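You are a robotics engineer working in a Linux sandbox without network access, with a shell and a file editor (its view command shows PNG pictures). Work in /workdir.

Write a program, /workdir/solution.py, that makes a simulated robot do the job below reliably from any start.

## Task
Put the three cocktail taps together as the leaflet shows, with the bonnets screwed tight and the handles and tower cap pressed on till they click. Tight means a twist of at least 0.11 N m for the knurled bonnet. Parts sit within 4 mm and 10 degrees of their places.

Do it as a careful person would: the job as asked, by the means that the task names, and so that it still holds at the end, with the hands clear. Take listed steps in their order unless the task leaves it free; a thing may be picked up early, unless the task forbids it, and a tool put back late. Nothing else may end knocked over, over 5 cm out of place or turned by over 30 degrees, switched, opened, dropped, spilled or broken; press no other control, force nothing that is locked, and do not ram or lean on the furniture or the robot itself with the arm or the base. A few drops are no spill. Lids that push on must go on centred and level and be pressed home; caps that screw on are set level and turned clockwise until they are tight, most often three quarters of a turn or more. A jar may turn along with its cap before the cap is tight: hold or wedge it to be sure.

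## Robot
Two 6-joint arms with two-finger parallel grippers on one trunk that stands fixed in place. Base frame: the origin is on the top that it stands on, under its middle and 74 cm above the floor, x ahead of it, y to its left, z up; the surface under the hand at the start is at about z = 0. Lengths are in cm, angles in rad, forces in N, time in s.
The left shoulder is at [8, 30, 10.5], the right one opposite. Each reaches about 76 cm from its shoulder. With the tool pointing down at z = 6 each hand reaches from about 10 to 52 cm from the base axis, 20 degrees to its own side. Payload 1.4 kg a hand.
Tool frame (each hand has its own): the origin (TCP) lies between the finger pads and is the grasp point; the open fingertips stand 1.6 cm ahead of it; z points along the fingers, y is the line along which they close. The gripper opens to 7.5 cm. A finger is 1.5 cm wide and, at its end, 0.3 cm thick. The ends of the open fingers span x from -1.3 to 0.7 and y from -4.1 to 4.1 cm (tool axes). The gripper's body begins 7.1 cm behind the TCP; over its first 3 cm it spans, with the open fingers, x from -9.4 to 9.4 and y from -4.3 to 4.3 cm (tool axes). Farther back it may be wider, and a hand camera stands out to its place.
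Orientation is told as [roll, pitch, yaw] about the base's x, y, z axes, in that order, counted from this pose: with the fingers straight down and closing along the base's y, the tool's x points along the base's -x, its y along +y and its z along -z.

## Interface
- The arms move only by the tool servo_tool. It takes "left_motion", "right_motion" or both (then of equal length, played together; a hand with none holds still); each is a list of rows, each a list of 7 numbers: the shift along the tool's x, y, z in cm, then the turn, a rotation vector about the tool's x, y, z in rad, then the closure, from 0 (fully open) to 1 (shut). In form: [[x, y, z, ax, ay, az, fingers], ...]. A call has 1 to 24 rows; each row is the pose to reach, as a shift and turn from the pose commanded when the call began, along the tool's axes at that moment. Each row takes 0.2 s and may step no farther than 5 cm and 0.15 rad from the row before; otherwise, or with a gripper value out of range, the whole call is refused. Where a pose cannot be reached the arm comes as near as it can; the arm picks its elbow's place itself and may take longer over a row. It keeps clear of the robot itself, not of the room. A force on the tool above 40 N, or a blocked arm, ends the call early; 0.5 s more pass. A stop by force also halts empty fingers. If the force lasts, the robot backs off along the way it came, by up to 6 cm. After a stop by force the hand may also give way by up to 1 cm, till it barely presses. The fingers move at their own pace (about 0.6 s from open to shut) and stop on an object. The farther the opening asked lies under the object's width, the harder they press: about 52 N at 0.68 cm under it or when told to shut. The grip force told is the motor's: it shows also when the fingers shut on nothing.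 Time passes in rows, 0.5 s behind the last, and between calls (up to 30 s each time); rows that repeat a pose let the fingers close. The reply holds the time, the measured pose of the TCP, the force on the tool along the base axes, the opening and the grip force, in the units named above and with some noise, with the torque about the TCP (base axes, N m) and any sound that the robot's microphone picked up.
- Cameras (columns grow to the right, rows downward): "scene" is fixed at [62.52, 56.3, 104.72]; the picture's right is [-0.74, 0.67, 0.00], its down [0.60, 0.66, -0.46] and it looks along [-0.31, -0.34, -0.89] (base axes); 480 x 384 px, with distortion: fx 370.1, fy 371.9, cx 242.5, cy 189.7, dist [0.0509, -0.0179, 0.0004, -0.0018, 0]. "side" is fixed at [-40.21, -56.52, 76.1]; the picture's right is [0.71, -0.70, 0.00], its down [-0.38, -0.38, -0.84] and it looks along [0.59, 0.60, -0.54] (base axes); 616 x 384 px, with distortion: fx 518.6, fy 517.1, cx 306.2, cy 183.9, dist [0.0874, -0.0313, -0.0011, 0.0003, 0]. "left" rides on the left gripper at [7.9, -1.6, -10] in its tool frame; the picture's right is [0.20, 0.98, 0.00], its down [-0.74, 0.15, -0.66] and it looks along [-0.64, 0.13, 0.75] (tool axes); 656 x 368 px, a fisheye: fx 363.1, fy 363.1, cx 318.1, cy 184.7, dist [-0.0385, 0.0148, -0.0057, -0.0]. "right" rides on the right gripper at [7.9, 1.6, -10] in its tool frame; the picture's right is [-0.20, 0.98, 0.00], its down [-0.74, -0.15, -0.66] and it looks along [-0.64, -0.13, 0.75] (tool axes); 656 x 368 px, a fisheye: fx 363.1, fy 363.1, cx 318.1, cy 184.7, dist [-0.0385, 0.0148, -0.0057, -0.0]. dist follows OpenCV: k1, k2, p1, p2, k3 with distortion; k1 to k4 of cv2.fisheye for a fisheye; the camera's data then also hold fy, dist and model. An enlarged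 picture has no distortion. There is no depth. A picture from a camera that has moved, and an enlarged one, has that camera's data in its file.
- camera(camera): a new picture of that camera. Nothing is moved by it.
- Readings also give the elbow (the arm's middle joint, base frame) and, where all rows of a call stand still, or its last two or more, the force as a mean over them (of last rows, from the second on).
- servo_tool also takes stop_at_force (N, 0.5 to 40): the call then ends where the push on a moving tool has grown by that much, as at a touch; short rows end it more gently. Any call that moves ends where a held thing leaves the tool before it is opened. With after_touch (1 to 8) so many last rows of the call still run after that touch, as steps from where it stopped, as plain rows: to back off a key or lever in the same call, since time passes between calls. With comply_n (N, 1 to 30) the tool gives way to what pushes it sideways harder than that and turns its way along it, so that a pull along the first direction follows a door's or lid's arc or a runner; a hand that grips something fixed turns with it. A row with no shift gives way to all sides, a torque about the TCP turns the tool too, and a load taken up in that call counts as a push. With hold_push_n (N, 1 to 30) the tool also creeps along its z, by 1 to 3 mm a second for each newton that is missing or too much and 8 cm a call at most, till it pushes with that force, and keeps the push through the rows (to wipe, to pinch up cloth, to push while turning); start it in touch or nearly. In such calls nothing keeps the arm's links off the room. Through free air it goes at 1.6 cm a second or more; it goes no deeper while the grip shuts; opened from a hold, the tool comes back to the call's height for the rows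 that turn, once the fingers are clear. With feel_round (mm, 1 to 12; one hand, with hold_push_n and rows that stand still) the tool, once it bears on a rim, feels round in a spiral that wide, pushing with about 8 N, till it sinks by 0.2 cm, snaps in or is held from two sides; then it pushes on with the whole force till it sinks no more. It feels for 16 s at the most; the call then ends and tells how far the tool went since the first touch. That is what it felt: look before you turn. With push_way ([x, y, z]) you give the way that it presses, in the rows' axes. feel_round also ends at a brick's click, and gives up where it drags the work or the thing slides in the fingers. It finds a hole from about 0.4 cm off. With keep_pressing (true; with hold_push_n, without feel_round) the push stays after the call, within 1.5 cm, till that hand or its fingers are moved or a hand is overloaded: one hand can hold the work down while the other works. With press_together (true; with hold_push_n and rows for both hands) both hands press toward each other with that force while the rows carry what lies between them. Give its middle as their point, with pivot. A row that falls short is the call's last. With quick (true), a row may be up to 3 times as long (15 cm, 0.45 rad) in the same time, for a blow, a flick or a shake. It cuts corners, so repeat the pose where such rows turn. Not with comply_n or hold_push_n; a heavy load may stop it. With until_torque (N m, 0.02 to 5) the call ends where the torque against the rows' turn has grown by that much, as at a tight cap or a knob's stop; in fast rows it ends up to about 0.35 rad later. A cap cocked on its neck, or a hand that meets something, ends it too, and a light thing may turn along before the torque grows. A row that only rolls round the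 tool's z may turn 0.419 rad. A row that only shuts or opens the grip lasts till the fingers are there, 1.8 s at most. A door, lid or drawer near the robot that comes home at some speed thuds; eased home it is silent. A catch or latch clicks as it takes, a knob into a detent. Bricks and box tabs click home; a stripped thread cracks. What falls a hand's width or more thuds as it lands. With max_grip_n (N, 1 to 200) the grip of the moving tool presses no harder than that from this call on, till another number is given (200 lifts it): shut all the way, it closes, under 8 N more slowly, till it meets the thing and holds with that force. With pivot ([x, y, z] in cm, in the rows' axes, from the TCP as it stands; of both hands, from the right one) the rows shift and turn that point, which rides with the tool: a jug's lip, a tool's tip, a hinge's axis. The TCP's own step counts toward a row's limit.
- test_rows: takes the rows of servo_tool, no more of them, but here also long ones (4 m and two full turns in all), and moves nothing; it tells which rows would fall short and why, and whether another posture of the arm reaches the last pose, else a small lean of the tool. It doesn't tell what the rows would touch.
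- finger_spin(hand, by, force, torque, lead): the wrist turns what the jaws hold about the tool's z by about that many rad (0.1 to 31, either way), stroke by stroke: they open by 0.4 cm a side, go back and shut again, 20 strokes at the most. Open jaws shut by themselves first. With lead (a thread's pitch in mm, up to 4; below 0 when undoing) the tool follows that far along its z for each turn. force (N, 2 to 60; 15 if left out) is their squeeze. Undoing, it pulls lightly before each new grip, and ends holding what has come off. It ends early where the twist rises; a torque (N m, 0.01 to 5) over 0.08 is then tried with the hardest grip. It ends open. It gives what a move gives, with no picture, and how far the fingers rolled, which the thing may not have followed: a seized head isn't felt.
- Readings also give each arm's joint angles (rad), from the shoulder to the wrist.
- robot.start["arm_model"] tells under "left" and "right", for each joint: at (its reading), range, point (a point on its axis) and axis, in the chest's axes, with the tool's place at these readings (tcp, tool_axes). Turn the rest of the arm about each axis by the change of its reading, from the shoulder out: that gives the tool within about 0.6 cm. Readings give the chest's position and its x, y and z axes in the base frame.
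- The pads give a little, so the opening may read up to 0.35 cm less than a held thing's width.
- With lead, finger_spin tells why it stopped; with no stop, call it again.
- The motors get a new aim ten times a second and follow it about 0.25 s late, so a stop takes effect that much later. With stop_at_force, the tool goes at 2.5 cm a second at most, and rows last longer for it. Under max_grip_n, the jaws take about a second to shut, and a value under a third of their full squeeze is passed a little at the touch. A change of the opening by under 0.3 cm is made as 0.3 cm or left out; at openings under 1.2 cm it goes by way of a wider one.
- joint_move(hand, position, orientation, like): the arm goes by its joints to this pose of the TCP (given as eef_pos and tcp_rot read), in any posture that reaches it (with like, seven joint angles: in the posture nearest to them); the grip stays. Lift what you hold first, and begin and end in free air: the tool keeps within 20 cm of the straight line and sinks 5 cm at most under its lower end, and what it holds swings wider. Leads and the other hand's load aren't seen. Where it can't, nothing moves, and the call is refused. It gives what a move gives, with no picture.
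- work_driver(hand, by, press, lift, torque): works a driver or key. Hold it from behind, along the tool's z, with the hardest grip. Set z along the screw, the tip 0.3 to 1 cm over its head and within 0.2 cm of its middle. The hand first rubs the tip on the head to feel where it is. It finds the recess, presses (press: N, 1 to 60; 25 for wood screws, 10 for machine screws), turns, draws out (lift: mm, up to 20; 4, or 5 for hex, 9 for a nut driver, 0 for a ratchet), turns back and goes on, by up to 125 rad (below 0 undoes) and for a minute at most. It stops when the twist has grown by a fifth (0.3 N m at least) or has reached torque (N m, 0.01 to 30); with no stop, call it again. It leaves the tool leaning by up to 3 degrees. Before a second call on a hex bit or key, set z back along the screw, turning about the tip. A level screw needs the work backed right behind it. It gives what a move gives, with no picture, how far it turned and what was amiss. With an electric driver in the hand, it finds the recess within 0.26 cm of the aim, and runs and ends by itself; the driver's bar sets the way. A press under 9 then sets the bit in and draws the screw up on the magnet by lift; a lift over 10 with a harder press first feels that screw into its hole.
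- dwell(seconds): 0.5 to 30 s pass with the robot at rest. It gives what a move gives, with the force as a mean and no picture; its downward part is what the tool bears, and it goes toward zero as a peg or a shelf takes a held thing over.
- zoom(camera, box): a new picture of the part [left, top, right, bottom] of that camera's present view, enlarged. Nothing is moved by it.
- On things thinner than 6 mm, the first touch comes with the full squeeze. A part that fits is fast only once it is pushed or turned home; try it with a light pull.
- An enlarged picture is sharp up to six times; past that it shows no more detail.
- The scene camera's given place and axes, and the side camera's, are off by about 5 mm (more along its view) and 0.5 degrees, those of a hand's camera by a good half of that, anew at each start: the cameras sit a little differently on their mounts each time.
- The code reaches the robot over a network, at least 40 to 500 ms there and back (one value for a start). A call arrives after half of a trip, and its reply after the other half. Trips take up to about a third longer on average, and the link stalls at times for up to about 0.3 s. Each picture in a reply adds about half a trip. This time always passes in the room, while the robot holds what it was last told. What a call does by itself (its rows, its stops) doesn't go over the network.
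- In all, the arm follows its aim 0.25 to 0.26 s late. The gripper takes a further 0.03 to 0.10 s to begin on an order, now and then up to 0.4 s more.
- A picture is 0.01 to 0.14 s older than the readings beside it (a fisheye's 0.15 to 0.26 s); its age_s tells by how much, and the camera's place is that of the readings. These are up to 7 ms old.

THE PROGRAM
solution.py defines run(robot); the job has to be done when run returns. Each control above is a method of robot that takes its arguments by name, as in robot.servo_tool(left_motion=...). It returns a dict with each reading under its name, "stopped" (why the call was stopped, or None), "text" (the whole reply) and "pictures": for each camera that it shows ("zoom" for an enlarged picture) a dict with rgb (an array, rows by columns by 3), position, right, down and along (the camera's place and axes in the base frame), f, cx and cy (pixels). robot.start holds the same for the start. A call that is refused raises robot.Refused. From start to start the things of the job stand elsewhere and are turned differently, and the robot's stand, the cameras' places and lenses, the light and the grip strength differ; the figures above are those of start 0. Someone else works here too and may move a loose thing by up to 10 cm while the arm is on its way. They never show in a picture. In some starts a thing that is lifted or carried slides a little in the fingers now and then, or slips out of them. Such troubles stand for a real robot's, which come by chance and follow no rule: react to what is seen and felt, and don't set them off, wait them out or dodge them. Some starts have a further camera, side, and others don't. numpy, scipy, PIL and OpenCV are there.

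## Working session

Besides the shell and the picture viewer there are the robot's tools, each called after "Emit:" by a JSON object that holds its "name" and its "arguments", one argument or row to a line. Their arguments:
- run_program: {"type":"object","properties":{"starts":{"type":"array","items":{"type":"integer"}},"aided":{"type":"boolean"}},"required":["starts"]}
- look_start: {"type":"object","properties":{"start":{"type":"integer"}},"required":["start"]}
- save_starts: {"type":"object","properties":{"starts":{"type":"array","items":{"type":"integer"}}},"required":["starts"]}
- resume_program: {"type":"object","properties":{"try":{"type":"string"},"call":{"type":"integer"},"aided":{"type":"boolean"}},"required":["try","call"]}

Start 0 reads:
t: 0.0
left_eef_pos: [39.86, 29.71, 13.31]
left_tcp_rot: [-0.007, -0.004, 0.005]
left_wrist_force: [-0.5, -0.9, -0.4]
left_ft_torque: [-0.02, -0.04, -0.02]
left_width: 7.5
left_gripper_force: 0.0
left_joint angles: [0.003, 0.435, 0.0, 1.26, 1.443, 1.564, 0.009]
left_elbow: [19.11, 29.88, 34.49]
right_eef_pos: [39.75, -29.76, 13.17]
right_tcp_rot: [0.004, 0.002, -0.004]
right_wrist_force: [-0.6, -0.2, 0.7]
right_ft_torque: [0.03, -0.04, 0.01]
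right_width: 7.5
right_gripper_force: 0.2
right_joint angles: [0.003, 0.435, 0.0, 1.267, 1.442, 1.567, 0.007]
right_elbow: [19.11, -29.91, 34.39]
chest position: [0.0, 0.0, 10.51]
chest axes: [[1.0, 0.0, 0.0], [0.0, 1.0, 0.0], [0.0, 0.0, 1.0]]
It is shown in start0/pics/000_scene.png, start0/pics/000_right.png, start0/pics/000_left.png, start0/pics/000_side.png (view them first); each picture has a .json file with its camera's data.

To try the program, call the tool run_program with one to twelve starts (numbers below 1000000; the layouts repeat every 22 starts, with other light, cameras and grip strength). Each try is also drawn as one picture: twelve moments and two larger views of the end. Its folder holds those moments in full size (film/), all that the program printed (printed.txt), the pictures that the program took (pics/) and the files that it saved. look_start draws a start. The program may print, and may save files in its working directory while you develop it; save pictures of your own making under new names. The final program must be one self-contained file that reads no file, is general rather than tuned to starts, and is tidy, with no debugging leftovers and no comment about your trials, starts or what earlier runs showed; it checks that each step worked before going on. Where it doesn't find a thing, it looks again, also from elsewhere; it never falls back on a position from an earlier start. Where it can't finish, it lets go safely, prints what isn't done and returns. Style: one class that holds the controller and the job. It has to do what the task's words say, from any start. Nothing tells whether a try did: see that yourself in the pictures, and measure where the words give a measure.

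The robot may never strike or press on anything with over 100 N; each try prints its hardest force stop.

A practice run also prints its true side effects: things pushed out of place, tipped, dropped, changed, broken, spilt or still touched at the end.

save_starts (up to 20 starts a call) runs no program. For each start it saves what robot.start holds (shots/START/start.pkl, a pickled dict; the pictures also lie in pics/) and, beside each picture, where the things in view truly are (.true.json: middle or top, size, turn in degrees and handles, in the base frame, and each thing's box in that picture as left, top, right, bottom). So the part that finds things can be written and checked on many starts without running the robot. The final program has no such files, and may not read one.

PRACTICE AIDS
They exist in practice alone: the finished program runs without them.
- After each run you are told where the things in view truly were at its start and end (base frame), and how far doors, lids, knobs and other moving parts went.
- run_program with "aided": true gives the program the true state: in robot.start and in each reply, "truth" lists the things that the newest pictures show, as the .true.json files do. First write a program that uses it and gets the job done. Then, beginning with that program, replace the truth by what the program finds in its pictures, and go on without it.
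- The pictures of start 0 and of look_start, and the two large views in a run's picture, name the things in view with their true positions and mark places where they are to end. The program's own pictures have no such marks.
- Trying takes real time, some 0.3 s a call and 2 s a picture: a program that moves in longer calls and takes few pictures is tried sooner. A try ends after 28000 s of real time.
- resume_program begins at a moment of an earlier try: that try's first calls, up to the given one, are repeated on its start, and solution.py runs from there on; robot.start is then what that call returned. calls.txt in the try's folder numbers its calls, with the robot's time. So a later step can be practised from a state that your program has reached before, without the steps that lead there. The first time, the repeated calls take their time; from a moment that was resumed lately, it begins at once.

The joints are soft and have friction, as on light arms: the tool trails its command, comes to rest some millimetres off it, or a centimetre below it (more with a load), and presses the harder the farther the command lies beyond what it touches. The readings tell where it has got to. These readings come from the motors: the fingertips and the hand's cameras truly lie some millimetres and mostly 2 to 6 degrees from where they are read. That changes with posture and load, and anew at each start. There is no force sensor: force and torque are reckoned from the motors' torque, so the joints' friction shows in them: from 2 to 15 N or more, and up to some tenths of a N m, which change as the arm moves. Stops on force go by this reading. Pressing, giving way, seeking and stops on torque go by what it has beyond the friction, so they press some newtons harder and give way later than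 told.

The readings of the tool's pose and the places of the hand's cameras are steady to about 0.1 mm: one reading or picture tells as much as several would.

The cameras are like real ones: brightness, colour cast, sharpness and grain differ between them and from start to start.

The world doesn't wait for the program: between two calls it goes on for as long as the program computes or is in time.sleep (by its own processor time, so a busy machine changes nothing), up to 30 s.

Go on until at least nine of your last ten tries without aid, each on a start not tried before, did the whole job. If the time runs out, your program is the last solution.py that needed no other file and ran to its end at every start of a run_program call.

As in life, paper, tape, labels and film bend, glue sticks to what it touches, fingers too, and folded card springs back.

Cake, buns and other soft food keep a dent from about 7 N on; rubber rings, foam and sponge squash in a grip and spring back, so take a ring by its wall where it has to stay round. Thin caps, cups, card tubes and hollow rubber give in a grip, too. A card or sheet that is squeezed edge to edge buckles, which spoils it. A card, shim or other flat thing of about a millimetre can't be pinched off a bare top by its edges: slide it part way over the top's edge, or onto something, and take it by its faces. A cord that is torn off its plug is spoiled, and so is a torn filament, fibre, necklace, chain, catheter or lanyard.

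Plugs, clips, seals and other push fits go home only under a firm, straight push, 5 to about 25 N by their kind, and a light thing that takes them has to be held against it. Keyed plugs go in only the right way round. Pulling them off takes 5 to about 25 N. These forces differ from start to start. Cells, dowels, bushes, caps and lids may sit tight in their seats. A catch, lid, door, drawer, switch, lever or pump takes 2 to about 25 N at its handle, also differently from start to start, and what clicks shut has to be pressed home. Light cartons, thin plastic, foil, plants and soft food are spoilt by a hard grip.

```bash
cd /workdir; ls -laR . | head -50; cat start0/pics/*.json; nproc; free -g; python3 -c "import cv2, scipy, numpy; print(cv2.__version__, scipy.__version__, numpy.__version__)"; pip list 2>/dev/null
```

```text
.:
total 16
drwxr-xr-x  4 agent agent 4096 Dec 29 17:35 .
drwxr-xr-x 22 root  root  4096 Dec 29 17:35 ..
drwxr-xr-x  2 agent agent 4096 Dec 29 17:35 pics
drwxr-xr-x  3 agent agent 4096 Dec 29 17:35 start0

./pics:
total 8
drwxr-xr-x 2 agent agent 4096 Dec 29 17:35 .
drwxr-xr-x 4 agent agent 4096 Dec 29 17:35 ..

./start0:
total 12
drwxr-xr-x 3 agent agent 4096 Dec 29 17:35 .
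drwxr-xr-x 4 agent agent 4096 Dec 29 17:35 ..
drwxr-xr-x 2 agent agent 4096 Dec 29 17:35 pics

./start0/pics:
total 1224
drwxr-xr-x 2 agent agent   4096 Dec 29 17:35 .
drwxr-xr-x 3 agent agent   4096 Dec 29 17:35 ..
-rw-r--r-- 1 agent agent    268 Jan  1  1970 000_left.json
-rw-r--r-- 1 agent agent 332942 Jan  1  1970 000_left.png
-rw-r--r-- 1 agent agent    271 Jan  1  1970 000_right.json
-rw-r--r-- 1 agent agent 246604 Jan  1  1970 000_right.png
-rw-r--r-- 1 agent agent    274 Jan  1  1970 000_scene.json
-rw-r--r-- 1 agent agent 286048 Jan  1  1970 000_scene.png
-rw-r--r-- 1 agent agent    275 Jan  1  1970 000_side.json
-rw-r--r-- 1 agent agent 354750 Jan  1  1970 000_side.png
{"position": [32.0, 28.1, 23.29], "right": [-0.2064, 0.9785, -0.0054], "down": [0.7354, 0.1587, 0.6587], "along": [0.6455, 0.132, -0.7523], "f": 363.1, "cx": 318.1, "cy": 184.7, "fy": 363.1, "dist": [-0.0385, 0.0148, -0.0057, -0.0], "model": "fisheye", "age_s": 0.227}{"position": [31.79, -28.14, 23.19], "right": [0.2075, 0.9782, 0.0053], "down": [0.7389, -0.1603, 0.6544], "along": [0.641, -0.1319, -0.7561], "f": 363.1, "cx": 318.1, "cy": 184.7, "fy": 363.1, "dist": [-0.0385, 0.0148, -0.0057, -0.0], "model": "fisheye", "age_s": 0.171}{"position": [62.52, 56.3, 104.72], "right": [-0.7385, 0.6743, 0.0], "down": [0.5997, 0.6568, -0.4572], "along": [-0.3082, -0.3376, -0.8894], "f": 370.1, "cx": 242.5, "cy": 189.7, "fy": 371.9, "dist": [0.0509, -0.0179, 0.0004, -0.0018, 0], "model": "radial", "age_s": 0.091}{"position": [-40.21, -56.52, 76.1], "right": [0.7149, -0.6992, 0.0], "down": [-0.3757, -0.3842, -0.8433], "along": [0.5897, 0.6029, -0.5374], "f": 518.6, "cx": 306.2, "cy": 183.9, "fy": 517.1, "dist": [0.0874, -0.0313, -0.0011, 0.0003, 0], "model": "radial", "age_s": 0.096}2
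               total        used        free      shared  buff/cache   available
Mem:               3           0           3           0           0           3
Swap:              0           0           0
4.12.0 1.16.1 2.3.5
```

View /workdir/start0/pics/000_scene.png

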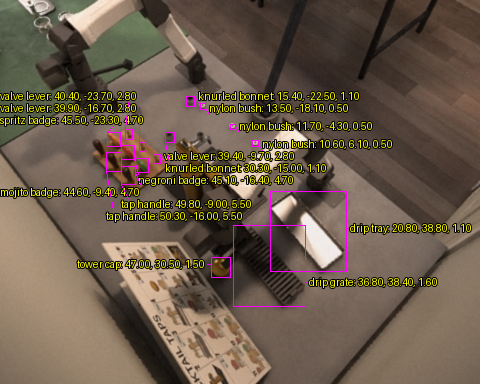

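View /workdir/start0/pics/000_right.png

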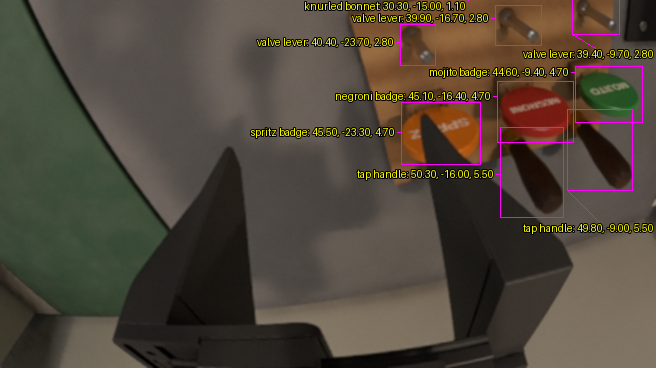

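View /workdir/start0/pics/000_left.png

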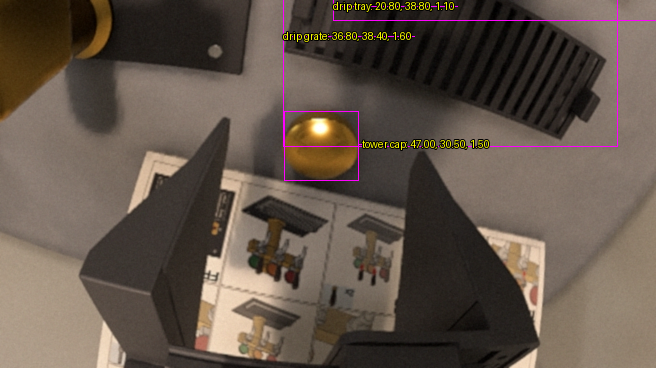

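View /workdir/start0/pics/000_side.png

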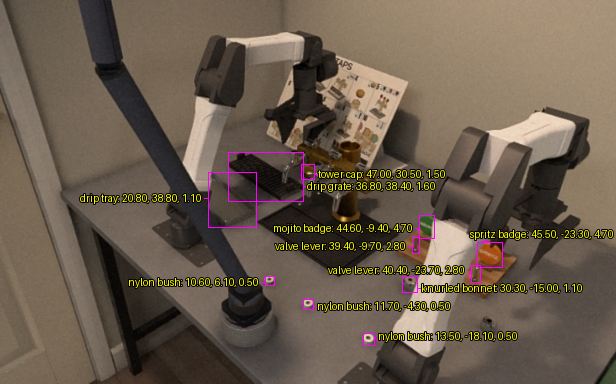

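Emit:
{"name": "save_starts", "arguments": {
  "starts": [0,1,2,3,4,5,6,7,8,9,10,11,12,13,14,15,16,17,18,19]
}}

```text
shots/0: start.pkl, pics/000_scene.true.json, pics/000_right.true.json, pics/000_left.true.json, pics/000_side.true.json
shots/1: start.pkl, pics/000_scene.true.json, pics/000_right.true.json, pics/000_left.true.json, pics/000_side.true.json
shots/2: start.pkl, pics/000_scene.true.json, pics/000_right.true.json, pics/000_left.true.json, pics/000_side.true.json
shots/3: start.pkl, pics/000_scene.true.json, pics/000_right.true.json, pics/000_left.true.json, pics/000_side.true.json
shots/4: start.pkl, pics/000_scene.true.json, pics/000_right.true.json, pics/000_left.true.json, pics/000_side.true.json
shots/5: start.pkl, pics/000_scene.true.json, pics/000_right.true.json, pics/000_left.true.json, pics/000_side.true.json
shots/6: start.pkl, pics/000_scene.true.json, pics/000_right.true.json, pics/000_left.true.json, pics/000_side.true.json
shots/7: start.pkl, pics/000_scene.true.json, pics/000_right.true.json, pics/000_left.true.json, pics/000_side.true.json
shots/8: start.pkl, pics/000_scene.true.json, pics/000_right.true.json, pics/000_left.true.json, pics/000_side.true.json
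shots/9: start.pkl, pics/000_scene.true.json, pics/000_right.true.json, pics/000_left.true.json, pics/000_side.true.json
shots/10: start.pkl, pics/000_scene.true.json, pics/000_right.true.json, pics/000_left.true.json, pics/000_side.true.json
shots/11: start.pkl, pics/000_scene.true.json, pics/000_right.true.json, pics/000_left.true.json, pics/000_side.true.json
shots/12: start.pkl, pics/000_scene.true.json, pics/000_right.true.json, pics/000_left.true.json, pics/000_side.true.json
shots/13: start.pkl, pics/000_scene.true.json, pics/000_right.true.json, pics/000_left.true.json, pics/000_side.true.json
shots/14: start.pkl, pics/000_scene.true.json, pics/000_right.true.json, pics/000_left.true.json, pics/000_side.true.json
shots/15: start.pkl, pics/000_scene.true.json, pics/000_right.true.json, pics/000_left.true.json, pics/000_side.true.json
shots/16: start.pkl, pics/000_scene.true.json, pics/000_right.true.json, pics/000_left.true.json, pics/000_side.true.json
shots/17: start.pkl, pics/000_scene.true.json, pics/000_right.true.json, pics/000_left.true.json, pics/000_side.true.json
shots/18: start.pkl, pics/000_scene.true.json, pics/000_right.true.json, pics/000_left.true.json, pics/000_side.true.json
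shots/19: start.pkl, pics/000_scene.true.json, pics/000_right.true.json, pics/000_left.true.json, pics/000_side.true.json
```

Emit:
{"name": "look_start", "arguments": {
  "start": 1
}}

```text
t: 0.0
left_eef_pos: [39.69, 29.76, 13.25]
left_tcp_rot: [-0.004, 0.002, 0.005]
left_wrist_force: [0.1, -0.5, 0.1]
left_ft_torque: [0.01, 0.02, 0.03]
left_width: 7.5
left_gripper_force: 0.2
left_joint angles: [0.005, 0.433, 0.0, 1.265, 1.445, 1.567, 0.009]
left_elbow: [19.11, 29.9, 34.49]
right_eef_pos: [39.87, -29.71, 13.1]
right_tcp_rot: [0.005, -0.004, -0.003]
right_wrist_force: [0.1, -0.3, -0.2]
right_ft_torque: [0.03, -0.02, -0.03]
right_width: 7.5
right_gripper_force: 0.0
right_joint angles: [0.005, 0.433, 0.0, 1.271, 1.433, 1.566, 0.009]
right_elbow: [19.11, -29.87, 34.5]
chest position: [-0.0, -0.0, 10.49]
chest axes: [[1.0, 0.0, 0.0], [0.0, 1.0, 0.0], [0.0, 0.0, 1.0]]
head pan, tilt: [0.134, 0.981]
pictures: runs/002_start1/pics/000_scene.png, runs/002_start1/pics/000_right.png, runs/002_start1/pics/000_left.png, runs/002_start1/pics/000_side.png
```

```bash
cd /workdir; cat shots/0/pics/000_scene.true.json | python3 -m json.tool | head -150; python3 -c "
import pickle
d=pickle.load(open('shots/0/start.pkl','rb'))
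for k,v in d.items():
    if k=='pictures':
        for c,p in v.items(): print(c,{a:(b if a!='rgb' else b.shape) for a,b in p.items()})
    else: print(k,v)
"
```

```text
{
    "time_s": 0.0,
    "things": [
        {
            "name": "drip tray",
            "centre": [
                20.8,
                38.8,
                1.1
            ],
            "size": [
                24.0,
                9.0,
                2.2
            ],
            "yaw": -96.0,
            "tilt": 0,
            "foot_top_z": [
                0.0,
                2.2
            ],
            "box": [
                270,
                191,
                346,
                271
            ]
        },
        {
            "name": "drip grate",
            "centre": [
                36.8,
                38.4,
                1.6
            ],
            "size": [
                23.0,
                8.1,
                3.2
            ],
            "yaw": -93.0,
            "tilt": 0,
            "foot_top_z": [
                0.0,
                3.2
            ],
            "box": [
                233,
                225,
                305,
                306
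            ]
        },
        {
            "name": "negroni badge",
            "centre": [
                45.1,
                -16.4,
                4.7
            ],
            "size": [
                5.0,
                0.8,
                6.5
            ],
            "yaw": -86.0,
            "tilt": 0,
            "foot_top_z": [
                1.4,
                7.9
            ],
            "box": [
                121,
                145,
                134,
                159
            ]
        },
        {
            "name": "valve lever",
            "centre": [
                39.4,
                -9.7,
                2.8
            ],
            "size": [
                1.3,
                1.3,
                4.6
            ],
            "yaw": -86.0,
            "tilt": 0,
            "foot_top_z": [
                0.5,
                5.1
            ],
            "box": [
                153,
                154,
                160,
                163
            ]
        },
        {
            "name": "nylon bush",
            "centre": [
                10.6,
                6.1,
                0.5
            ],
            "size": [
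                1.9,
                1.9,
                1.0
            ],
            "yaw": -78.0,
            "tilt": 0,
            "foot_top_z": [
                0.0,
                1.0
            ],
            "box": [
                252,
                140,
                258,
                146
            ]
        },
        {
            "name": "spritz badge",
            "centre": [
                45.5,
                -23.3,
                4.7
            ],
            "size": [
                5.0,
                0.8,
                6.5
            ],
            "yaw": -86.0,
            "tilt": 0,
            "foot_top_z": [
                1.4,
                7.9
            ],
            "box": [
                107,
                132,
                120,
stopped None
text t: 0.0
left_eef_pos: [39.86, 29.71, 13.31]
left_tcp_rot: [-0.007, -0.004, 0.005]
left_wrist_force: [-0.5, -0.9, -0.4]
left_ft_torque: [-0.02, -0.04, -0.02]
left_width: 7.5
left_gripper_force: 0.0
left_joint angles: [0.003, 0.435, 0.0, 1.26, 1.443, 1.564, 0.009]
left_elbow: [19.11, 29.88, 34.49]
right_eef_pos: [39.75, -29.76, 13.17]
right_tcp_rot: [0.004, 0.002, -0.004]
right_wrist_force: [-0.6, -0.2, 0.7]
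right_ft_torque: [0.03, -0.04, 0.01]
right_width: 7.5
right_gripper_force: 0.2
right_joint angles: [0.003, 0.435, 0.0, 1.267, 1.442, 1.567, 0.007]
right_elbow: [19.11, -29.91, 34.39]
chest position: [0.0, 0.0, 10.51]
chest axes: [[1.0, 0.0, 0.0], [0.0, 1.0, 0.0], [0.0, 0.0, 1.0]]
t 0.0
left_eef_pos [39.86, 29.71, 13.31]
left_tcp_rot [-0.007, -0.004, 0.005]
left_wrist_force [-0.5, -0.9, -0.4]
left_ft_torque [-0.02, -0.04, -0.02]
left_width 7.5
left_gripper_force 0.0
left_joint angles [0.003, 0.435, 0.0, 1.26, 1.443, 1.564, 0.009]
left_elbow [19.11, 29.88, 34.49]
right_eef_pos [39.75, -29.76, 13.17]
right_tcp_rot [0.004, 0.002, -0.004]
right_wrist_force [-0.6, -0.2, 0.7]
right_ft_torque [0.03, -0.04, 0.01]
right_width 7.5
right_gripper_force 0.2
right_joint angles [0.003, 0.435, 0.0, 1.267, 1.442, 1.567, 0.007]
right_elbow [19.11, -29.91, 34.39]
chest position [0.0, 0.0, 10.51]
chest axes [[1.0, 0.0, 0.0], [0.0, 1.0, 0.0], [0.0, 0.0, 1.0]]
scene {'position': array([ 62.52,  56.3 , 104.72]), 'right': array([-0.7385,  0.6743,  0.    ]), 'down': array([ 0.5997,  0.6568, -0.4572]), 'along': array([-0.3082, -0.3376, -0.8894]), 'f': 370.1, 'cx': 242.5, 'cy': 189.7, 'fy': 371.9, 'dist': array([ 0.0509, -0.0179,  0.0004, -0.0018,  0.    ]), 'model': 'radial', 'age_s': 0.091, 'rgb': (384, 480, 3)}
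right {'position': array([ 31.79, -28.14,  23.19]), 'right': array([0.2075, 0.9782, 0.0053]), 'down': array([ 0.7389, -0.1603,  0.6544]), 'along': array([ 0.641 , -0.1319, -0.7561]), 'f': 363.1, 'cx': 318.1, 'cy': 184.7, 'fy': 363.1, 'dist': array([-0.0385,  0.0148, -0.0057, -0.    ]), 'model': 'fisheye', 'age_s': 0.171, 'rgb': (368, 656, 3)}
left {'position': array([32.  , 28.1 , 23.29]), 'right': array([-0.2064,  0.9785, -0.0054]), 'down': array([0.7354, 0.1587, 0.6587]), 'along': array([ 0.6455,  0.132 , -0.7523]), 'f': 363.1, 'cx': 318.1, 'cy': 184.7, 'fy': 363.1, 'dist': array([-0.0385,  0.0148, -0.0057, -0.    ]), 'model': 'fisheye', 'age_s': 0.227, 'rgb': (368, 656, 3)}
side {'position': array([-40.21, -56.52,  76.1 ]), 'right': array([ 0.7149, -0.6992,  0.    ]), 'down': array([-0.3757, -0.3842, -0.8433]), 'along': array([ 0.5897,  0.6029, -0.5374]), 'f': 518.6, 'cx': 306.2, 'cy': 183.9, 'fy': 517.1, 'dist': array([ 0.0874, -0.0313, -0.0011,  0.0003,  0.    ]), 'model': 'radial', 'age_s': 0.096, 'rgb': (384, 616, 3)}
arm_model {'left': {'at': [0.00419, 0.43424, 0.0, 1.26083, 1.44251, 1.56451, 0.00855], 'range': [[-2.58309, 3.01942], [-1.53589, 2.05949], [0.0, 0.0], [0.03491, 3.05433], [-1.53589, 1.53589], [0.03491, 3.10669], [-2.05949, 2.05949]], 'point': [[6.0, 30.0, -4.09], [8.0, 29.99, 0.0], [8.0, 29.99, 0.0], [19.11, 29.94, 23.95], [44.16, 29.84, 26.87], [48.14, 29.82, 19.49], [44.2, 29.82, 15.94]], 'axis': [[0.0, 0.0, -1.0], [0.0042, 1.0, 0.0], [0.0, 0.0, 0.0], [0.0042, 1.0, 0.0], [0.0042, 1.0, 0.0], [1.0, -0.0042, 0.004], [-0.004, 0.0063, 1.0]], 'slides': [False, False, False, False, False, False, False], 'tcp': [39.86, 29.72, 2.82], 'tool_axes': [[-1.0, -0.0044, -0.0039], [-0.0044, 1.0, -0.0063], [0.004, -0.0063, -1.0]]}, 'right': {'at': [0.00384, 0.43476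, 0.0, 1.26711, 1.44147, 1.56661, 0.0075], 'range': [[-2.58309, 3.01942], [-1.53589, 2.05949], [0.0, 0.0], [0.03491, 3.05433], [-1.53589, 1.53589], [0.03491, 3.10669], [-2.05949, 2.05949]], 'point': [[6.0, -30.0, -4.09], [8.0, -29.99, 0.0], [8.0, -29.99, 0.0], [19.12, -29.95, 23.95], [44.2, -29.85, 26.69], [48.13, -29.84, 19.29], [44.18, -29.84, 15.76]], 'axis': [[0.0, 0.0, 1.0], [-0.0038, 1.0, 0.0], [0.0, 0.0, 0.0], [-0.0038, 1.0, 0.0], [-0.0038, 1.0, 0.0], [-1.0, -0.0038, 0.0018], [-0.0018, 0.0043, -1.0]], 'slides': [False, False, False, False, False, False, False], 'tcp': [39.75, -29.77, 2.67], 'tool_axes': [[-1.0, 0.0037, 0.0018], [0.0037, 1.0, 0.0043], [-0.0018, 0.0043, -1.0]]}}
```

View /workdir/runs/002_start1/pics/000_scene.png

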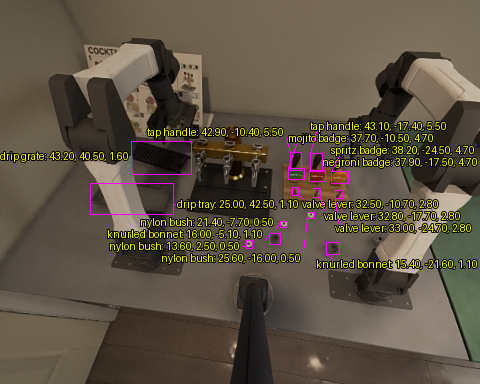

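View /workdir/runs/002_start1/pics/000_side.png

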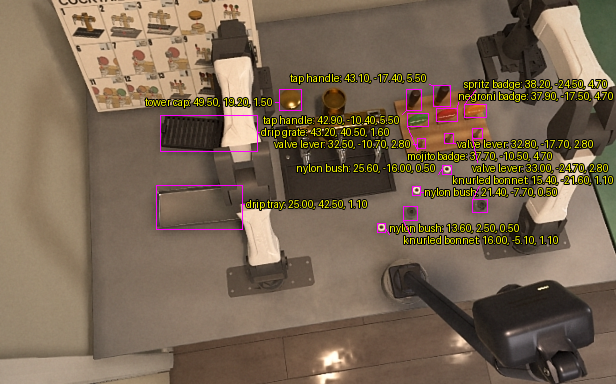

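```bash
cd /workdir; cat > survey.py <<'E'
import pickle, json, glob, numpy as np
for s in range(20):
    d=pickle.load(open(f'shots/{s}/start.pkl','rb'))
    print('==',s, [k for k in d if k not in ('stopped','text')][17:])
    for c,p in d['pictures'].items():
        if c in('scene','side'): print('  ',c,p['position'],p['along'],p['f'],p['rgb'].shape,p.get('model'))
    print('  ',d['left_eef_pos'],d['right_eef_pos'],d['chest position'])
    th={}
    for f in glob.glob(f'shots/{s}/pics/*.true.json'):
        j=json.load(open(f))
        for k in j:
            if k not in('time_s','things'): print(k,j[k])
        for t in j['things']:
            th[(t['name'],tuple(t.get('centre',t.get('top'))))]=t
    for k in sorted(th):
        t=th[k]
        if s<3: print('     ',{a:b for a,b in t.items() if a!='box'})
E
python3 survey.py
```

```text
== 0 ['chest position', 'chest axes', 'pictures', 'arm_model']
   scene [ 62.52  56.3  104.72] [-0.3082 -0.3376 -0.8894] 370.1 (384, 480, 3) radial
   side [-40.21 -56.52  76.1 ] [ 0.5897  0.6029 -0.5374] 518.6 (384, 616, 3) radial
   [39.86, 29.71, 13.31] [39.75, -29.76, 13.17] [0.0, 0.0, 10.51]
      {'name': 'drip grate', 'centre': [36.8, 38.4, 1.6], 'size': [23.0, 8.1, 3.2], 'yaw': -93.0, 'tilt': 0, 'foot_top_z': [0.0, 3.2]}
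      {'name': 'drip tray', 'centre': [20.8, 38.8, 1.1], 'size': [24.0, 9.0, 2.2], 'yaw': -96.0, 'tilt': 0, 'foot_top_z': [0.0, 2.2]}
      {'name': 'knurled bonnet', 'centre': [15.4, -22.5, 1.1], 'size': [2.9, 2.9, 2.2], 'yaw': -93.0, 'tilt': 0, 'foot_top_z': [0.0, 2.2]}
      {'name': 'knurled bonnet', 'centre': [30.3, -15.0, 1.1], 'size': [2.9, 2.9, 2.2], 'yaw': -70.0, 'tilt': 0, 'foot_top_z': [0.0, 2.2]}
      {'name': 'mojito badge', 'centre': [44.6, -9.4, 4.7], 'size': [5.0, 0.8, 6.5], 'yaw': -86.0, 'tilt': 0, 'foot_top_z': [1.4, 7.9]}
      {'name': 'negroni badge', 'centre': [45.1, -16.4, 4.7], 'size': [5.0, 0.8, 6.5], 'yaw': -86.0, 'tilt': 0, 'foot_top_z': [1.4, 7.9]}
      {'name': 'nylon bush', 'centre': [10.6, 6.1, 0.5], 'size': [1.9, 1.9, 1.0], 'yaw': -78.0, 'tilt': 0, 'foot_top_z': [0.0, 1.0]}
      {'name': 'nylon bush', 'centre': [11.7, -4.3, 0.5], 'size': [1.9, 1.9, 1.0], 'yaw': -94.0, 'tilt': 0, 'foot_top_z': [0.0, 1.0]}
      {'name': 'nylon bush', 'centre': [13.5, -18.1, 0.5], 'size': [1.9, 1.9, 1.0], 'yaw': -116.0, 'tilt': 0, 'foot_top_z': [0.0, 1.0]}
      {'name': 'spritz badge', 'centre': [45.5, -23.3, 4.7], 'size': [5.0, 0.8, 6.5], 'yaw': -86.0, 'tilt': 0, 'foot_top_z': [1.4, 7.9]}
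      {'name': 'tap handle', 'centre': [49.8, -9.0, 5.5], 'size': [2.4, 2.4, 8.2], 'yaw': -86.0, 'tilt': 0, 'foot_top_z': [1.4, 9.6]}
      {'name': 'tap handle', 'centre': [50.3, -16.0, 5.5], 'size': [2.4, 2.4, 8.2], 'yaw': -86.0, 'tilt': 0, 'foot_top_z': [1.4, 9.6]}
      {'name': 'tower cap', 'centre': [47.0, 30.5, 1.5], 'size': [5.4, 5.4, 2.9], 'yaw': -90.0, 'tilt': 0, 'foot_top_z': [0.0, 2.9]}
      {'name': 'valve lever', 'centre': [39.4, -9.7, 2.8], 'size': [1.3, 1.3, 4.6], 'yaw': -86.0, 'tilt': 0, 'foot_top_z': [0.5, 5.1]}
      {'name': 'valve lever', 'centre': [39.9, -16.7, 2.8], 'size': [1.3, 1.3, 4.6], 'yaw': -86.0, 'tilt': 0, 'foot_top_z': [0.5, 5.1]}
      {'name': 'valve lever', 'centre': [40.4, -23.7, 2.8], 'size': [1.3, 1.3, 4.6], 'yaw': -86.0, 'tilt': 0, 'foot_top_z': [0.5, 5.1]}
== 1 ['chest position', 'chest axes', 'head pan, tilt', 'pictures', 'arm_model']
   scene [-8.78  0.97 63.01] [ 0.5513  0.0742 -0.831 ] 214.1 (384, 480, 3) radial
   side [-11.21  24.15 125.07] [ 0.2936 -0.0435 -0.9549] 530.0 (384, 616, 3) radial
   [39.69, 29.76, 13.25] [39.87, -29.71, 13.1] [-0.0, -0.0, 10.49]
      {'name': 'drip grate', 'centre': [43.2, 40.5, 1.6], 'size': [23.0, 8.1, 3.2], 'yaw': -103.0, 'tilt': 0, 'foot_top_z': [0.0, 3.2]}
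      {'name': 'drip tray', 'centre': [25.0, 42.5, 1.1], 'size': [24.0, 9.0, 2.2], 'yaw': -92.0, 'tilt': 0, 'foot_top_z': [0.0, 2.2]}
      {'name': 'knurled bonnet', 'centre': [15.4, -21.6, 1.1], 'size': [2.9, 2.9, 2.2], 'yaw': -109.0, 'tilt': 0, 'foot_top_z': [0.0, 2.2]}
      {'name': 'knurled bonnet', 'centre': [16.0, -5.1, 1.1], 'size': [2.9, 2.9, 2.2], 'yaw': -55.0, 'tilt': 0, 'foot_top_z': [0.0, 2.2]}
      {'name': 'mojito badge', 'centre': [37.7, -10.5, 4.7], 'size': [5.0, 0.8, 6.5], 'yaw': -88.0, 'tilt': 0, 'foot_top_z': [1.4, 7.9]}
      {'name': 'negroni badge', 'centre': [37.9, -17.5, 4.7], 'size': [5.0, 0.8, 6.5], 'yaw': -88.0, 'tilt': 0, 'foot_top_z': [1.4, 7.9]}
      {'name': 'nylon bush', 'centre': [13.6, 2.5, 0.5], 'size': [1.9, 1.9, 1.0], 'yaw': -62.0, 'tilt': 0, 'foot_top_z': [0.0, 1.0]}
      {'name': 'nylon bush', 'centre': [21.4, -7.7, 0.5], 'size': [1.9, 1.9, 1.0], 'yaw': -73.0, 'tilt': 0, 'foot_top_z': [0.0, 1.0]}
      {'name': 'nylon bush', 'centre': [25.6, -16.0, 0.5], 'size': [1.9, 1.9, 1.0], 'yaw': -88.0, 'tilt': 0, 'foot_top_z': [0.0, 1.0]}
      {'name': 'spritz badge', 'centre': [38.2, -24.5, 4.7], 'size': [5.0, 0.8, 6.5], 'yaw': -88.0, 'tilt': 0, 'foot_top_z': [1.4, 7.9]}
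      {'name': 'tap handle', 'centre': [42.9, -10.4, 5.5], 'size': [2.4, 2.4, 8.2], 'yaw': -88.0, 'tilt': 0, 'foot_top_z': [1.4, 9.6]}
      {'name': 'tap handle', 'centre': [43.1, -17.4, 5.5], 'size': [2.4, 2.4, 8.2], 'yaw': -88.0, 'tilt': 0, 'foot_top_z': [1.4, 9.6]}
      {'name': 'tower cap', 'centre': [49.5, 19.2, 1.5], 'size': [5.4, 5.4, 2.9], 'yaw': -125.0, 'tilt': 0, 'foot_top_z': [0.0, 2.9]}
      {'name': 'valve lever', 'centre': [32.5, -10.7, 2.8], 'size': [1.3, 1.3, 4.6], 'yaw': -88.0, 'tilt': 0, 'foot_top_z': [0.5, 5.1]}
      {'name': 'valve lever', 'centre': [32.8, -17.7, 2.8], 'size': [1.3, 1.3, 4.6], 'yaw': -88.0, 'tilt': 0, 'foot_top_z': [0.5, 5.1]}
      {'name': 'valve lever', 'centre': [33.0, -24.7, 2.8], 'size': [1.3, 1.3, 4.6], 'yaw': -88.0, 'tilt': 0, 'foot_top_z': [0.5, 5.1]}
== 2 ['chest position', 'chest axes', 'pictures', 'arm_model']
   scene [  44.09 -109.7   115.3 ] [-0.1001  0.6604 -0.7442] 513.1 (384, 480, 3) radial
   side [ -8.92  24.17 153.02] [ 0.2663 -0.1561 -0.9512] 530.0 (384, 616, 3) radial
   [39.89, 29.77, 12.51] [15.87, -53.97, 13.11] [0.01, 0.0, 10.49]
      {'name': 'drip grate', 'centre': [38.3, 21.1, 1.6], 'size': [23.0, 8.1, 3.2], 'yaw': -93.0, 'tilt': 0, 'foot_top_z': [0.0, 3.2]}
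      {'name': 'drip tray', 'centre': [21.2, 13.6, 1.1], 'size': [24.0, 9.0, 2.2], 'yaw': -124.0, 'tilt': 0, 'foot_top_z': [0.0, 2.2]}
      {'name': 'knurled bonnet', 'centre': [16.2, -41.3, 1.1], 'size': [2.9, 2.9, 2.2], 'yaw': -92.0, 'tilt': 0, 'foot_top_z': [0.0, 2.2]}
      {'name': 'knurled bonnet', 'centre': [29.6, -27.4, 1.1], 'size': [2.9, 2.9, 2.2], 'yaw': -70.0, 'tilt': 0, 'foot_top_z': [0.0, 2.2]}
      {'name': 'mojito badge', 'centre': [44.9, -29.9, 4.7], 'size': [5.0, 0.8, 6.5], 'yaw': -90.0, 'tilt': 0, 'foot_top_z': [1.4, 7.9]}
      {'name': 'negroni badge', 'centre': [44.9, -36.9, 4.7], 'size': [5.0, 0.8, 6.5], 'yaw': -90.0, 'tilt': 0, 'foot_top_z': [1.4, 7.9]}
      {'name': 'nylon bush', 'centre': [18.2, -28.8, 0.5], 'size': [1.9, 1.9, 1.0], 'yaw': -85.0, 'tilt': 0, 'foot_top_z': [0.0, 1.0]}
      {'name': 'nylon bush', 'centre': [25.0, -28.4, 0.5], 'size': [1.9, 1.9, 1.0], 'yaw': -82.0, 'tilt': 0, 'foot_top_z': [0.0, 1.0]}
      {'name': 'nylon bush', 'centre': [34.0, -49.8, 0.5], 'size': [1.9, 1.9, 1.0], 'yaw': -83.0, 'tilt': 0, 'foot_top_z': [0.0, 1.0]}
      {'name': 'spritz badge', 'centre': [44.8, -43.9, 4.7], 'size': [5.0, 0.8, 6.5], 'yaw': -90.0, 'tilt': 0, 'foot_top_z': [1.4, 7.9]}
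      {'name': 'tap handle', 'centre': [50.1, -36.9, 5.5], 'size': [2.4, 2.4, 8.2], 'yaw': -90.0, 'tilt': 0, 'foot_top_z': [1.4, 9.6]}
      {'name': 'tap handle', 'centre': [50.1, -29.9, 5.5], 'size': [2.4, 2.4, 8.2], 'yaw': -90.0, 'tilt': 0, 'foot_top_z': [1.4, 9.6]}
      {'name': 'tower cap', 'centre': [48.3, 13.6, 1.5], 'size': [5.4, 5.4, 2.9], 'yaw': -68.0, 'tilt': 0, 'foot_top_z': [0.0, 2.9]}
      {'name': 'valve lever', 'centre': [39.6, -43.9, 2.8], 'size': [1.3, 1.3, 4.6], 'yaw': -90.0, 'tilt': 0, 'foot_top_z': [0.5, 5.1]}
      {'name': 'valve lever', 'centre': [39.7, -36.9, 2.8], 'size': [1.3, 1.3, 4.6], 'yaw': -90.0, 'tilt': 0, 'foot_top_z': [0.5, 5.1]}
      {'name': 'valve lever', 'centre': [39.7, -29.9, 2.8], 'size': [1.3, 1.3, 4.6], 'yaw': -90.0, 'tilt': 0, 'foot_top_z': [0.5, 5.1]}
== 3 ['chest position', 'chest axes', 'pictures', 'arm_model']
   scene [ 16.58 -70.3   85.47] [ 0.0686  0.7119 -0.6989] 413.3 (384, 480, 3) radial
   side [-59.02 -97.01  49.22] [ 0.6238  0.7501 -0.2196] 530.0 (384, 616, 3) radial
   [39.93, 29.73, 12.36] [39.78, -29.73, 13.1] [-0.02, -0.02, 10.49]
== 4 ['chest position', 'chest axes', 'pictures', 'arm_model']
   scene [ -41.11 -113.53  134.99] [ 0.3594  0.6673 -0.6523] 513.1 (384, 480, 3) radial
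   side [ -51.92 -103.73   44.21] [ 0.5671  0.8028 -0.184 ] 530.0 (384, 616, 3) radial
   [39.91, 29.77, 11.97] [39.86, -29.76, 13.11] [0.01, -0.01, 10.5]
== 5 ['chest position', 'chest axes', 'head pan, tilt', 'pictures', 'arm_model']
   scene [-9.24  1.58 62.65] [ 0.4992  0.1166 -0.8586] 203.2 (384, 480, 3) radial
   side [  6.51  11.79 123.47] [ 0.198   0.0155 -0.9801] 530.0 (384, 616, 3) radial
   [39.83, 29.7, 13.17] [39.92, -29.8, 13.08] [0.0, -0.01, 10.51]
== 6 ['chest position', 'chest axes', 'pictures', 'arm_model']
   scene [-30.27  10.46 150.68] [ 0.3969  0.0169 -0.9177] 513.1 (384, 480, 3) radial
   side [ 20.23  51.19 118.31] [ 0.0432 -0.305  -0.9514] 405.0 (384, 616, 3) radial
   [39.86, 29.69, 12.53] [39.85, -29.79, 13.09] [0.0, -0.0, 10.51]
== 7 ['chest position', 'chest axes', 'pictures', 'arm_model']
   scene [ 11.69 -96.36 100.8 ] [ 0.0447  0.7491 -0.661 ] 513.1 (384, 480, 3) radial
   side [ -6.26   9.   119.12] [ 0.2586  0.0275 -0.9656] 480.4 (384, 616, 3) radial
   [39.83, 29.75, 13.38] [39.9, -29.76, 13.1] [-0.01, 0.0, 10.49]
== 8 ['chest position', 'chest axes', 'pictures', 'arm_model']
   scene [ -60.65 -108.79  132.98] [ 0.4588  0.6217 -0.6349] 513.1 (384, 480, 3) radial
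   side [ -5.51  42.24 123.7 ] [ 0.286  -0.1555 -0.9455] 502.4 (384, 616, 3) radial
   [39.89, 29.7, 12.4] [39.82, -29.75, 13.12] [-0.0, 0.01, 10.51]
== 9 ['chest position', 'chest axes', 'pictures', 'arm_model']
   scene [-19.98  40.73  85.22] [ 0.6228 -0.332  -0.7085] 390.2 (384, 480, 3) radial
   side [ 70.17  31.15 122.94] [-0.0771 -0.2465 -0.9661] 427.6 (384, 616, 3) radial
   [39.94, 29.74, 11.82] [39.81, -29.77, 13.1] [0.0, -0.02, 10.52]
== 10 ['chest position', 'chest axes', 'pictures', 'arm_model']
   scene [ 37.31 -70.04 106.28] [-0.1287  0.4701 -0.8732] 417.6 (384, 480, 3) radial
   side [  3.91  19.32 125.59] [ 0.213  -0.1486 -0.9657] 500.4 (384, 616, 3) radial
   [39.91, 29.74, 12.59] [15.75, -53.85, 13.11] [-0.0, -0.02, 10.5]
== 11 ['chest position', 'chest axes', 'pictures', 'arm_model']
   scene [ 42.36 -72.68  74.92] [-0.2147  0.759  -0.6147] 410.3 (384, 480, 3) radial
   side [ -7.22  -5.73 121.07] [ 0.292   0.146  -0.9452] 411.2 (384, 616, 3) radial
   [39.81, 29.73, 13.52] [39.89, -29.77, 13.08] [0.01, -0.0, 10.51]
== 12 ['chest position', 'chest axes', 'head pan, tilt', 'pictures', 'arm_model']
   scene [-9.65  1.68 62.29] [ 0.4506  0.1191 -0.8848] 187.9 (384, 480, 3) radial
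   side [ 22.44  31.06 160.64] [ 0.0106 -0.1145 -0.9934] 530.0 (384, 616, 3) radial
   [39.81, 29.75, 13.51] [39.79, -29.75, 13.12] [-0.0, 0.0, 10.49]
== 13 ['chest position', 'chest axes', 'pictures', 'arm_model']
   scene [-36.8  -57.22  84.17] [ 0.6151  0.4623 -0.6387] 462.1 (384, 480, 3) radial
   side [ -1.43  11.34 124.65] [ 0.2316  0.0147 -0.9727] 442.1 (384, 616, 3) radial
   [39.9, 29.75, 12.32] [39.87, -29.73, 13.11] [0.01, 0.0, 10.5]
== 14 ['chest position', 'chest axes', 'pictures', 'arm_model']
   scene [ -60.81 -148.36  160.73] [ 0.3779  0.6761 -0.6325] 513.1 (384, 480, 3) radial
   side [ -0.55  43.97 121.23] [ 0.2579 -0.1936 -0.9466] 454.0 (384, 616, 3) radial
   [39.92, 29.79, 12.29] [39.96, -29.74, 13.07] [-0.01, 0.01, 10.48]
== 15 ['chest position', 'chest axes', 'head pan, tilt', 'pictures', 'arm_model']
   scene [-9.25  1.68 62.66] [ 0.4982  0.1248 -0.8581] 196.1 (384, 480, 3) radial
   side [ 11.93  26.32 127.55] [ 0.1268 -0.0744 -0.9891] 424.9 (384, 616, 3) radial
   [39.74, 29.7, 13.25] [39.87, -29.76, 13.1] [-0.01, 0.0, 10.51]
== 16 ['chest position', 'chest axes', 'pictures', 'arm_model']
   scene [-28.52  18.49  92.68] [ 0.6494 -0.0872 -0.7555] 374.6 (384, 480, 3) radial
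   side [-66.91  77.93 141.  ] [ 0.6254 -0.3703 -0.6868] 530.0 (384, 616, 3) radial
   [39.96, 29.75, 12.15] [39.87, -29.75, 13.12] [0.01, -0.01, 10.49]
== 17 ['chest position', 'chest axes', 'pictures', 'arm_model']
   scene [ 43.02 -89.51  83.83] [-0.2079  0.7221 -0.6598] 420.6 (384, 480, 3) radial
   side [ -1.68  17.17 129.11] [ 0.2471 -0.0553 -0.9674] 504.2 (384, 616, 3) radial
   [39.71, 29.79, 13.32] [18.85, -52.7, 13.14] [-0.02, -0.01, 10.5]
== 18 ['chest position', 'chest axes', 'pictures', 'arm_model']
   scene [-29.49 -34.25 101.36] [ 0.4481  0.4501 -0.7724] 438.0 (384, 480, 3) radial
   side [ -2.12  47.42 121.64] [ 0.2621 -0.1934 -0.9455] 480.5 (384, 616, 3) radial
   [39.94, 29.72, 12.35] [39.97, -29.75, 13.06] [0.01, -0.0, 10.49]
== 19 ['chest position', 'chest axes', 'pictures', 'arm_model']
   scene [ -25.48 -118.39  137.35] [ 0.258   0.6923 -0.6739] 513.1 (384, 480, 3) radial
   side [-22.17  50.22 152.58] [ 0.3366 -0.1726 -0.9257] 530.0 (384, 616, 3) radial
   [39.93, 29.69, 11.33] [39.81, -29.75, 13.1] [0.0, -0.01, 10.51]
```

```bash
cd /workdir; mkdir -p view; cat > mont.py <<'E'
import pickle, numpy as np, cv2, sys
def mont(starts,cam,fn,cols=3):
    ims=[]
    for s in starts:
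        d=pickle.load(open(f'shots/{s}/start.pkl','rb'))
        im=d['pictures'][cam]['rgb'][:,:,::-1].copy()
        cv2.putText(im,str(s),(5,20),0,0.7,(0,255,255),2)
        ims.append(im)
    while len(ims)%cols: ims.append(np.zeros_like(ims[0]))
    cv2.imwrite(fn,np.vstack([np.hstack(ims[i:i+cols]) for i in range(0,len(ims),cols)]))
mont(range(0,12),'scene','view/m1.png',4)
mont(range(0,9),'side','view/m2.png',3)
mont(range(12,20),'scene','view/m3.png',4)
E
python3 mont.py
cat > solution.py <<'E'
import numpy as np, cv2
def run(robot):
    r=robot.zoom(camera='side',box=[260,30,420,190])
    print(r['text']); print({k:v for k,v in r['pictures']['zoom'].items() if k!='rgb'}, r['pictures']['zoom']['rgb'].shape)
    r=robot.zoom(camera='side',box=[260,120,400,270])
    r=robot.zoom(camera='scene',box=[90,230,280,384])
    r=robot.zoom(camera='side',box=[390,200,520,300])
    r=robot.zoom(camera='left',box=[100,130,550,368])
    print(r['text']); print({k:v for k,v in r['pictures']['zoom'].items() if k!='rgb'}, r['pictures']['zoom']['rgb'].shape)
    print(r.keys())
    print([t['name'] for t in r['truth']] if 'truth' in r else None)
E
```

```text
(no output)
```

Emit:
{"name": "run_program", "arguments": {
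  "starts": [0],
  "aided": true
}}

```text
start 0: the program ran to its end; ended at 1 s after 5 calls; force stops 0; side effects: none; picture: runs/003_start0/film.png
truly, at the start (base frame, cm): drip tray middle [20.8, 38.8, 1.1], turned -96.0 degrees; drip grate middle [36.8, 38.4, 1.6], turned -93.0 degrees; negroni badge middle [45.1, -16.4, 4.7], turned -86.0 degrees; valve lever middle [39.4, -9.7, 2.8], turned -86.0 degrees; nylon bush middle [10.6, 6.1, 0.5], turned -78.0 degrees; spritz badge middle [45.5, -23.3, 4.7], turned -86.0 degrees; valve lever middle [39.9, -16.7, 2.8], turned -86.0 degrees; nylon bush middle [11.7, -4.3, 0.5], turned -94.0 degrees; mojito badge middle [44.6, -9.4, 4.7], turned -86.0 degrees; valve lever middle [40.4, -23.7, 2.8], turned -86.0 degrees; nylon bush middle [13.5, -18.1, 0.5], turned -116.0 degrees; tower cap middle [47.0, 30.5, 1.5], turned -90.0 degrees; knurled bonnet middle [30.3, -15.0, 1.1], turned -70.0 degrees; tap handle middle [49.8, -9.0, 5.5], turned -86.0 degrees; knurled bonnet middle [15.4, -22.5, 1.1], turned -93.0 degrees; tap handle middle [50.3, -16.0, 5.5], turned -86.0 degrees
truly, at the end (base frame, cm): drip tray middle [20.8, 38.8, 1.1], turned -96.0 degrees; drip grate middle [36.8, 38.4, 1.6], turned -93.0 degrees; negroni badge middle [45.1, -16.4, 4.7], turned -86.0 degrees; valve lever middle [39.4, -9.7, 2.8], turned -86.0 degrees; nylon bush middle [10.6, 6.1, 0.5], turned -78.0 degrees; spritz badge middle [45.5, -23.3, 4.7], turned -86.0 degrees; valve lever middle [39.9, -16.7, 2.8], turned -86.0 degrees; nylon bush middle [11.7, -4.3, 0.5], turned -94.0 degrees; mojito badge middle [44.6, -9.4, 4.7], turned -86.0 degrees; valve lever middle [40.4, -23.7, 2.8], turned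 -86.0 degrees; nylon bush middle [13.5, -18.1, 0.5], turned -116.0 degrees; tower cap middle [47.0, 30.5, 1.5], turned -90.0 degrees; knurled bonnet middle [30.3, -15.0, 1.1], turned -70.0 degrees; tap handle middle [49.8, -9.0, 5.5], turned -86.0 degrees; knurled bonnet middle [15.4, -22.5, 1.1], turned -93.0 degrees; tap handle middle [50.3, -16.0, 5.5], turned -86.0 degrees
2.42 times; it has an f, cx and cy of its own
{'position': array([-40.21, -56.52,  76.1 ]), 'right': array([ 0.7149, -0.6992,  0.    ]), 'down': array([-0.3757, -0.3842, -0.8433]), 'along': array([ 0.5897,  0.6029, -0.5374]), 'f': 1255.2, 'cx': 226.6, 'cy': 370.1, 'age_s': 0.099} (385, 616, 3)
1.09 times; it has an f, cx and cy of its own
{'position': array([31.99, 28.1 , 23.3 ]), 'right': array([-0.2063,  0.9785, -0.0057]), 'down': array([0.7353, 0.1588, 0.6588]), 'along': array([ 0.6456,  0.1318, -0.7522]), 'f': 397.5, 'cx': 313.6, 'cy': 228.5, 'age_s': 0.219} (656, 656, 3)
dict_keys(['stopped', 'text', '1.09 times; it has an f, cx and cy of its own', 'truth', 'pictures'])
['drip tray', 'drip grate', 'negroni badge', 'valve lever', 'nylon bush', 'spritz badge', 'valve lever', 'nylon bush', 'mojito badge', 'valve lever', 'nylon bush', 'tower cap', 'knurled bonnet', 'tap handle', 'knurled bonnet', 'tap handle']
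```

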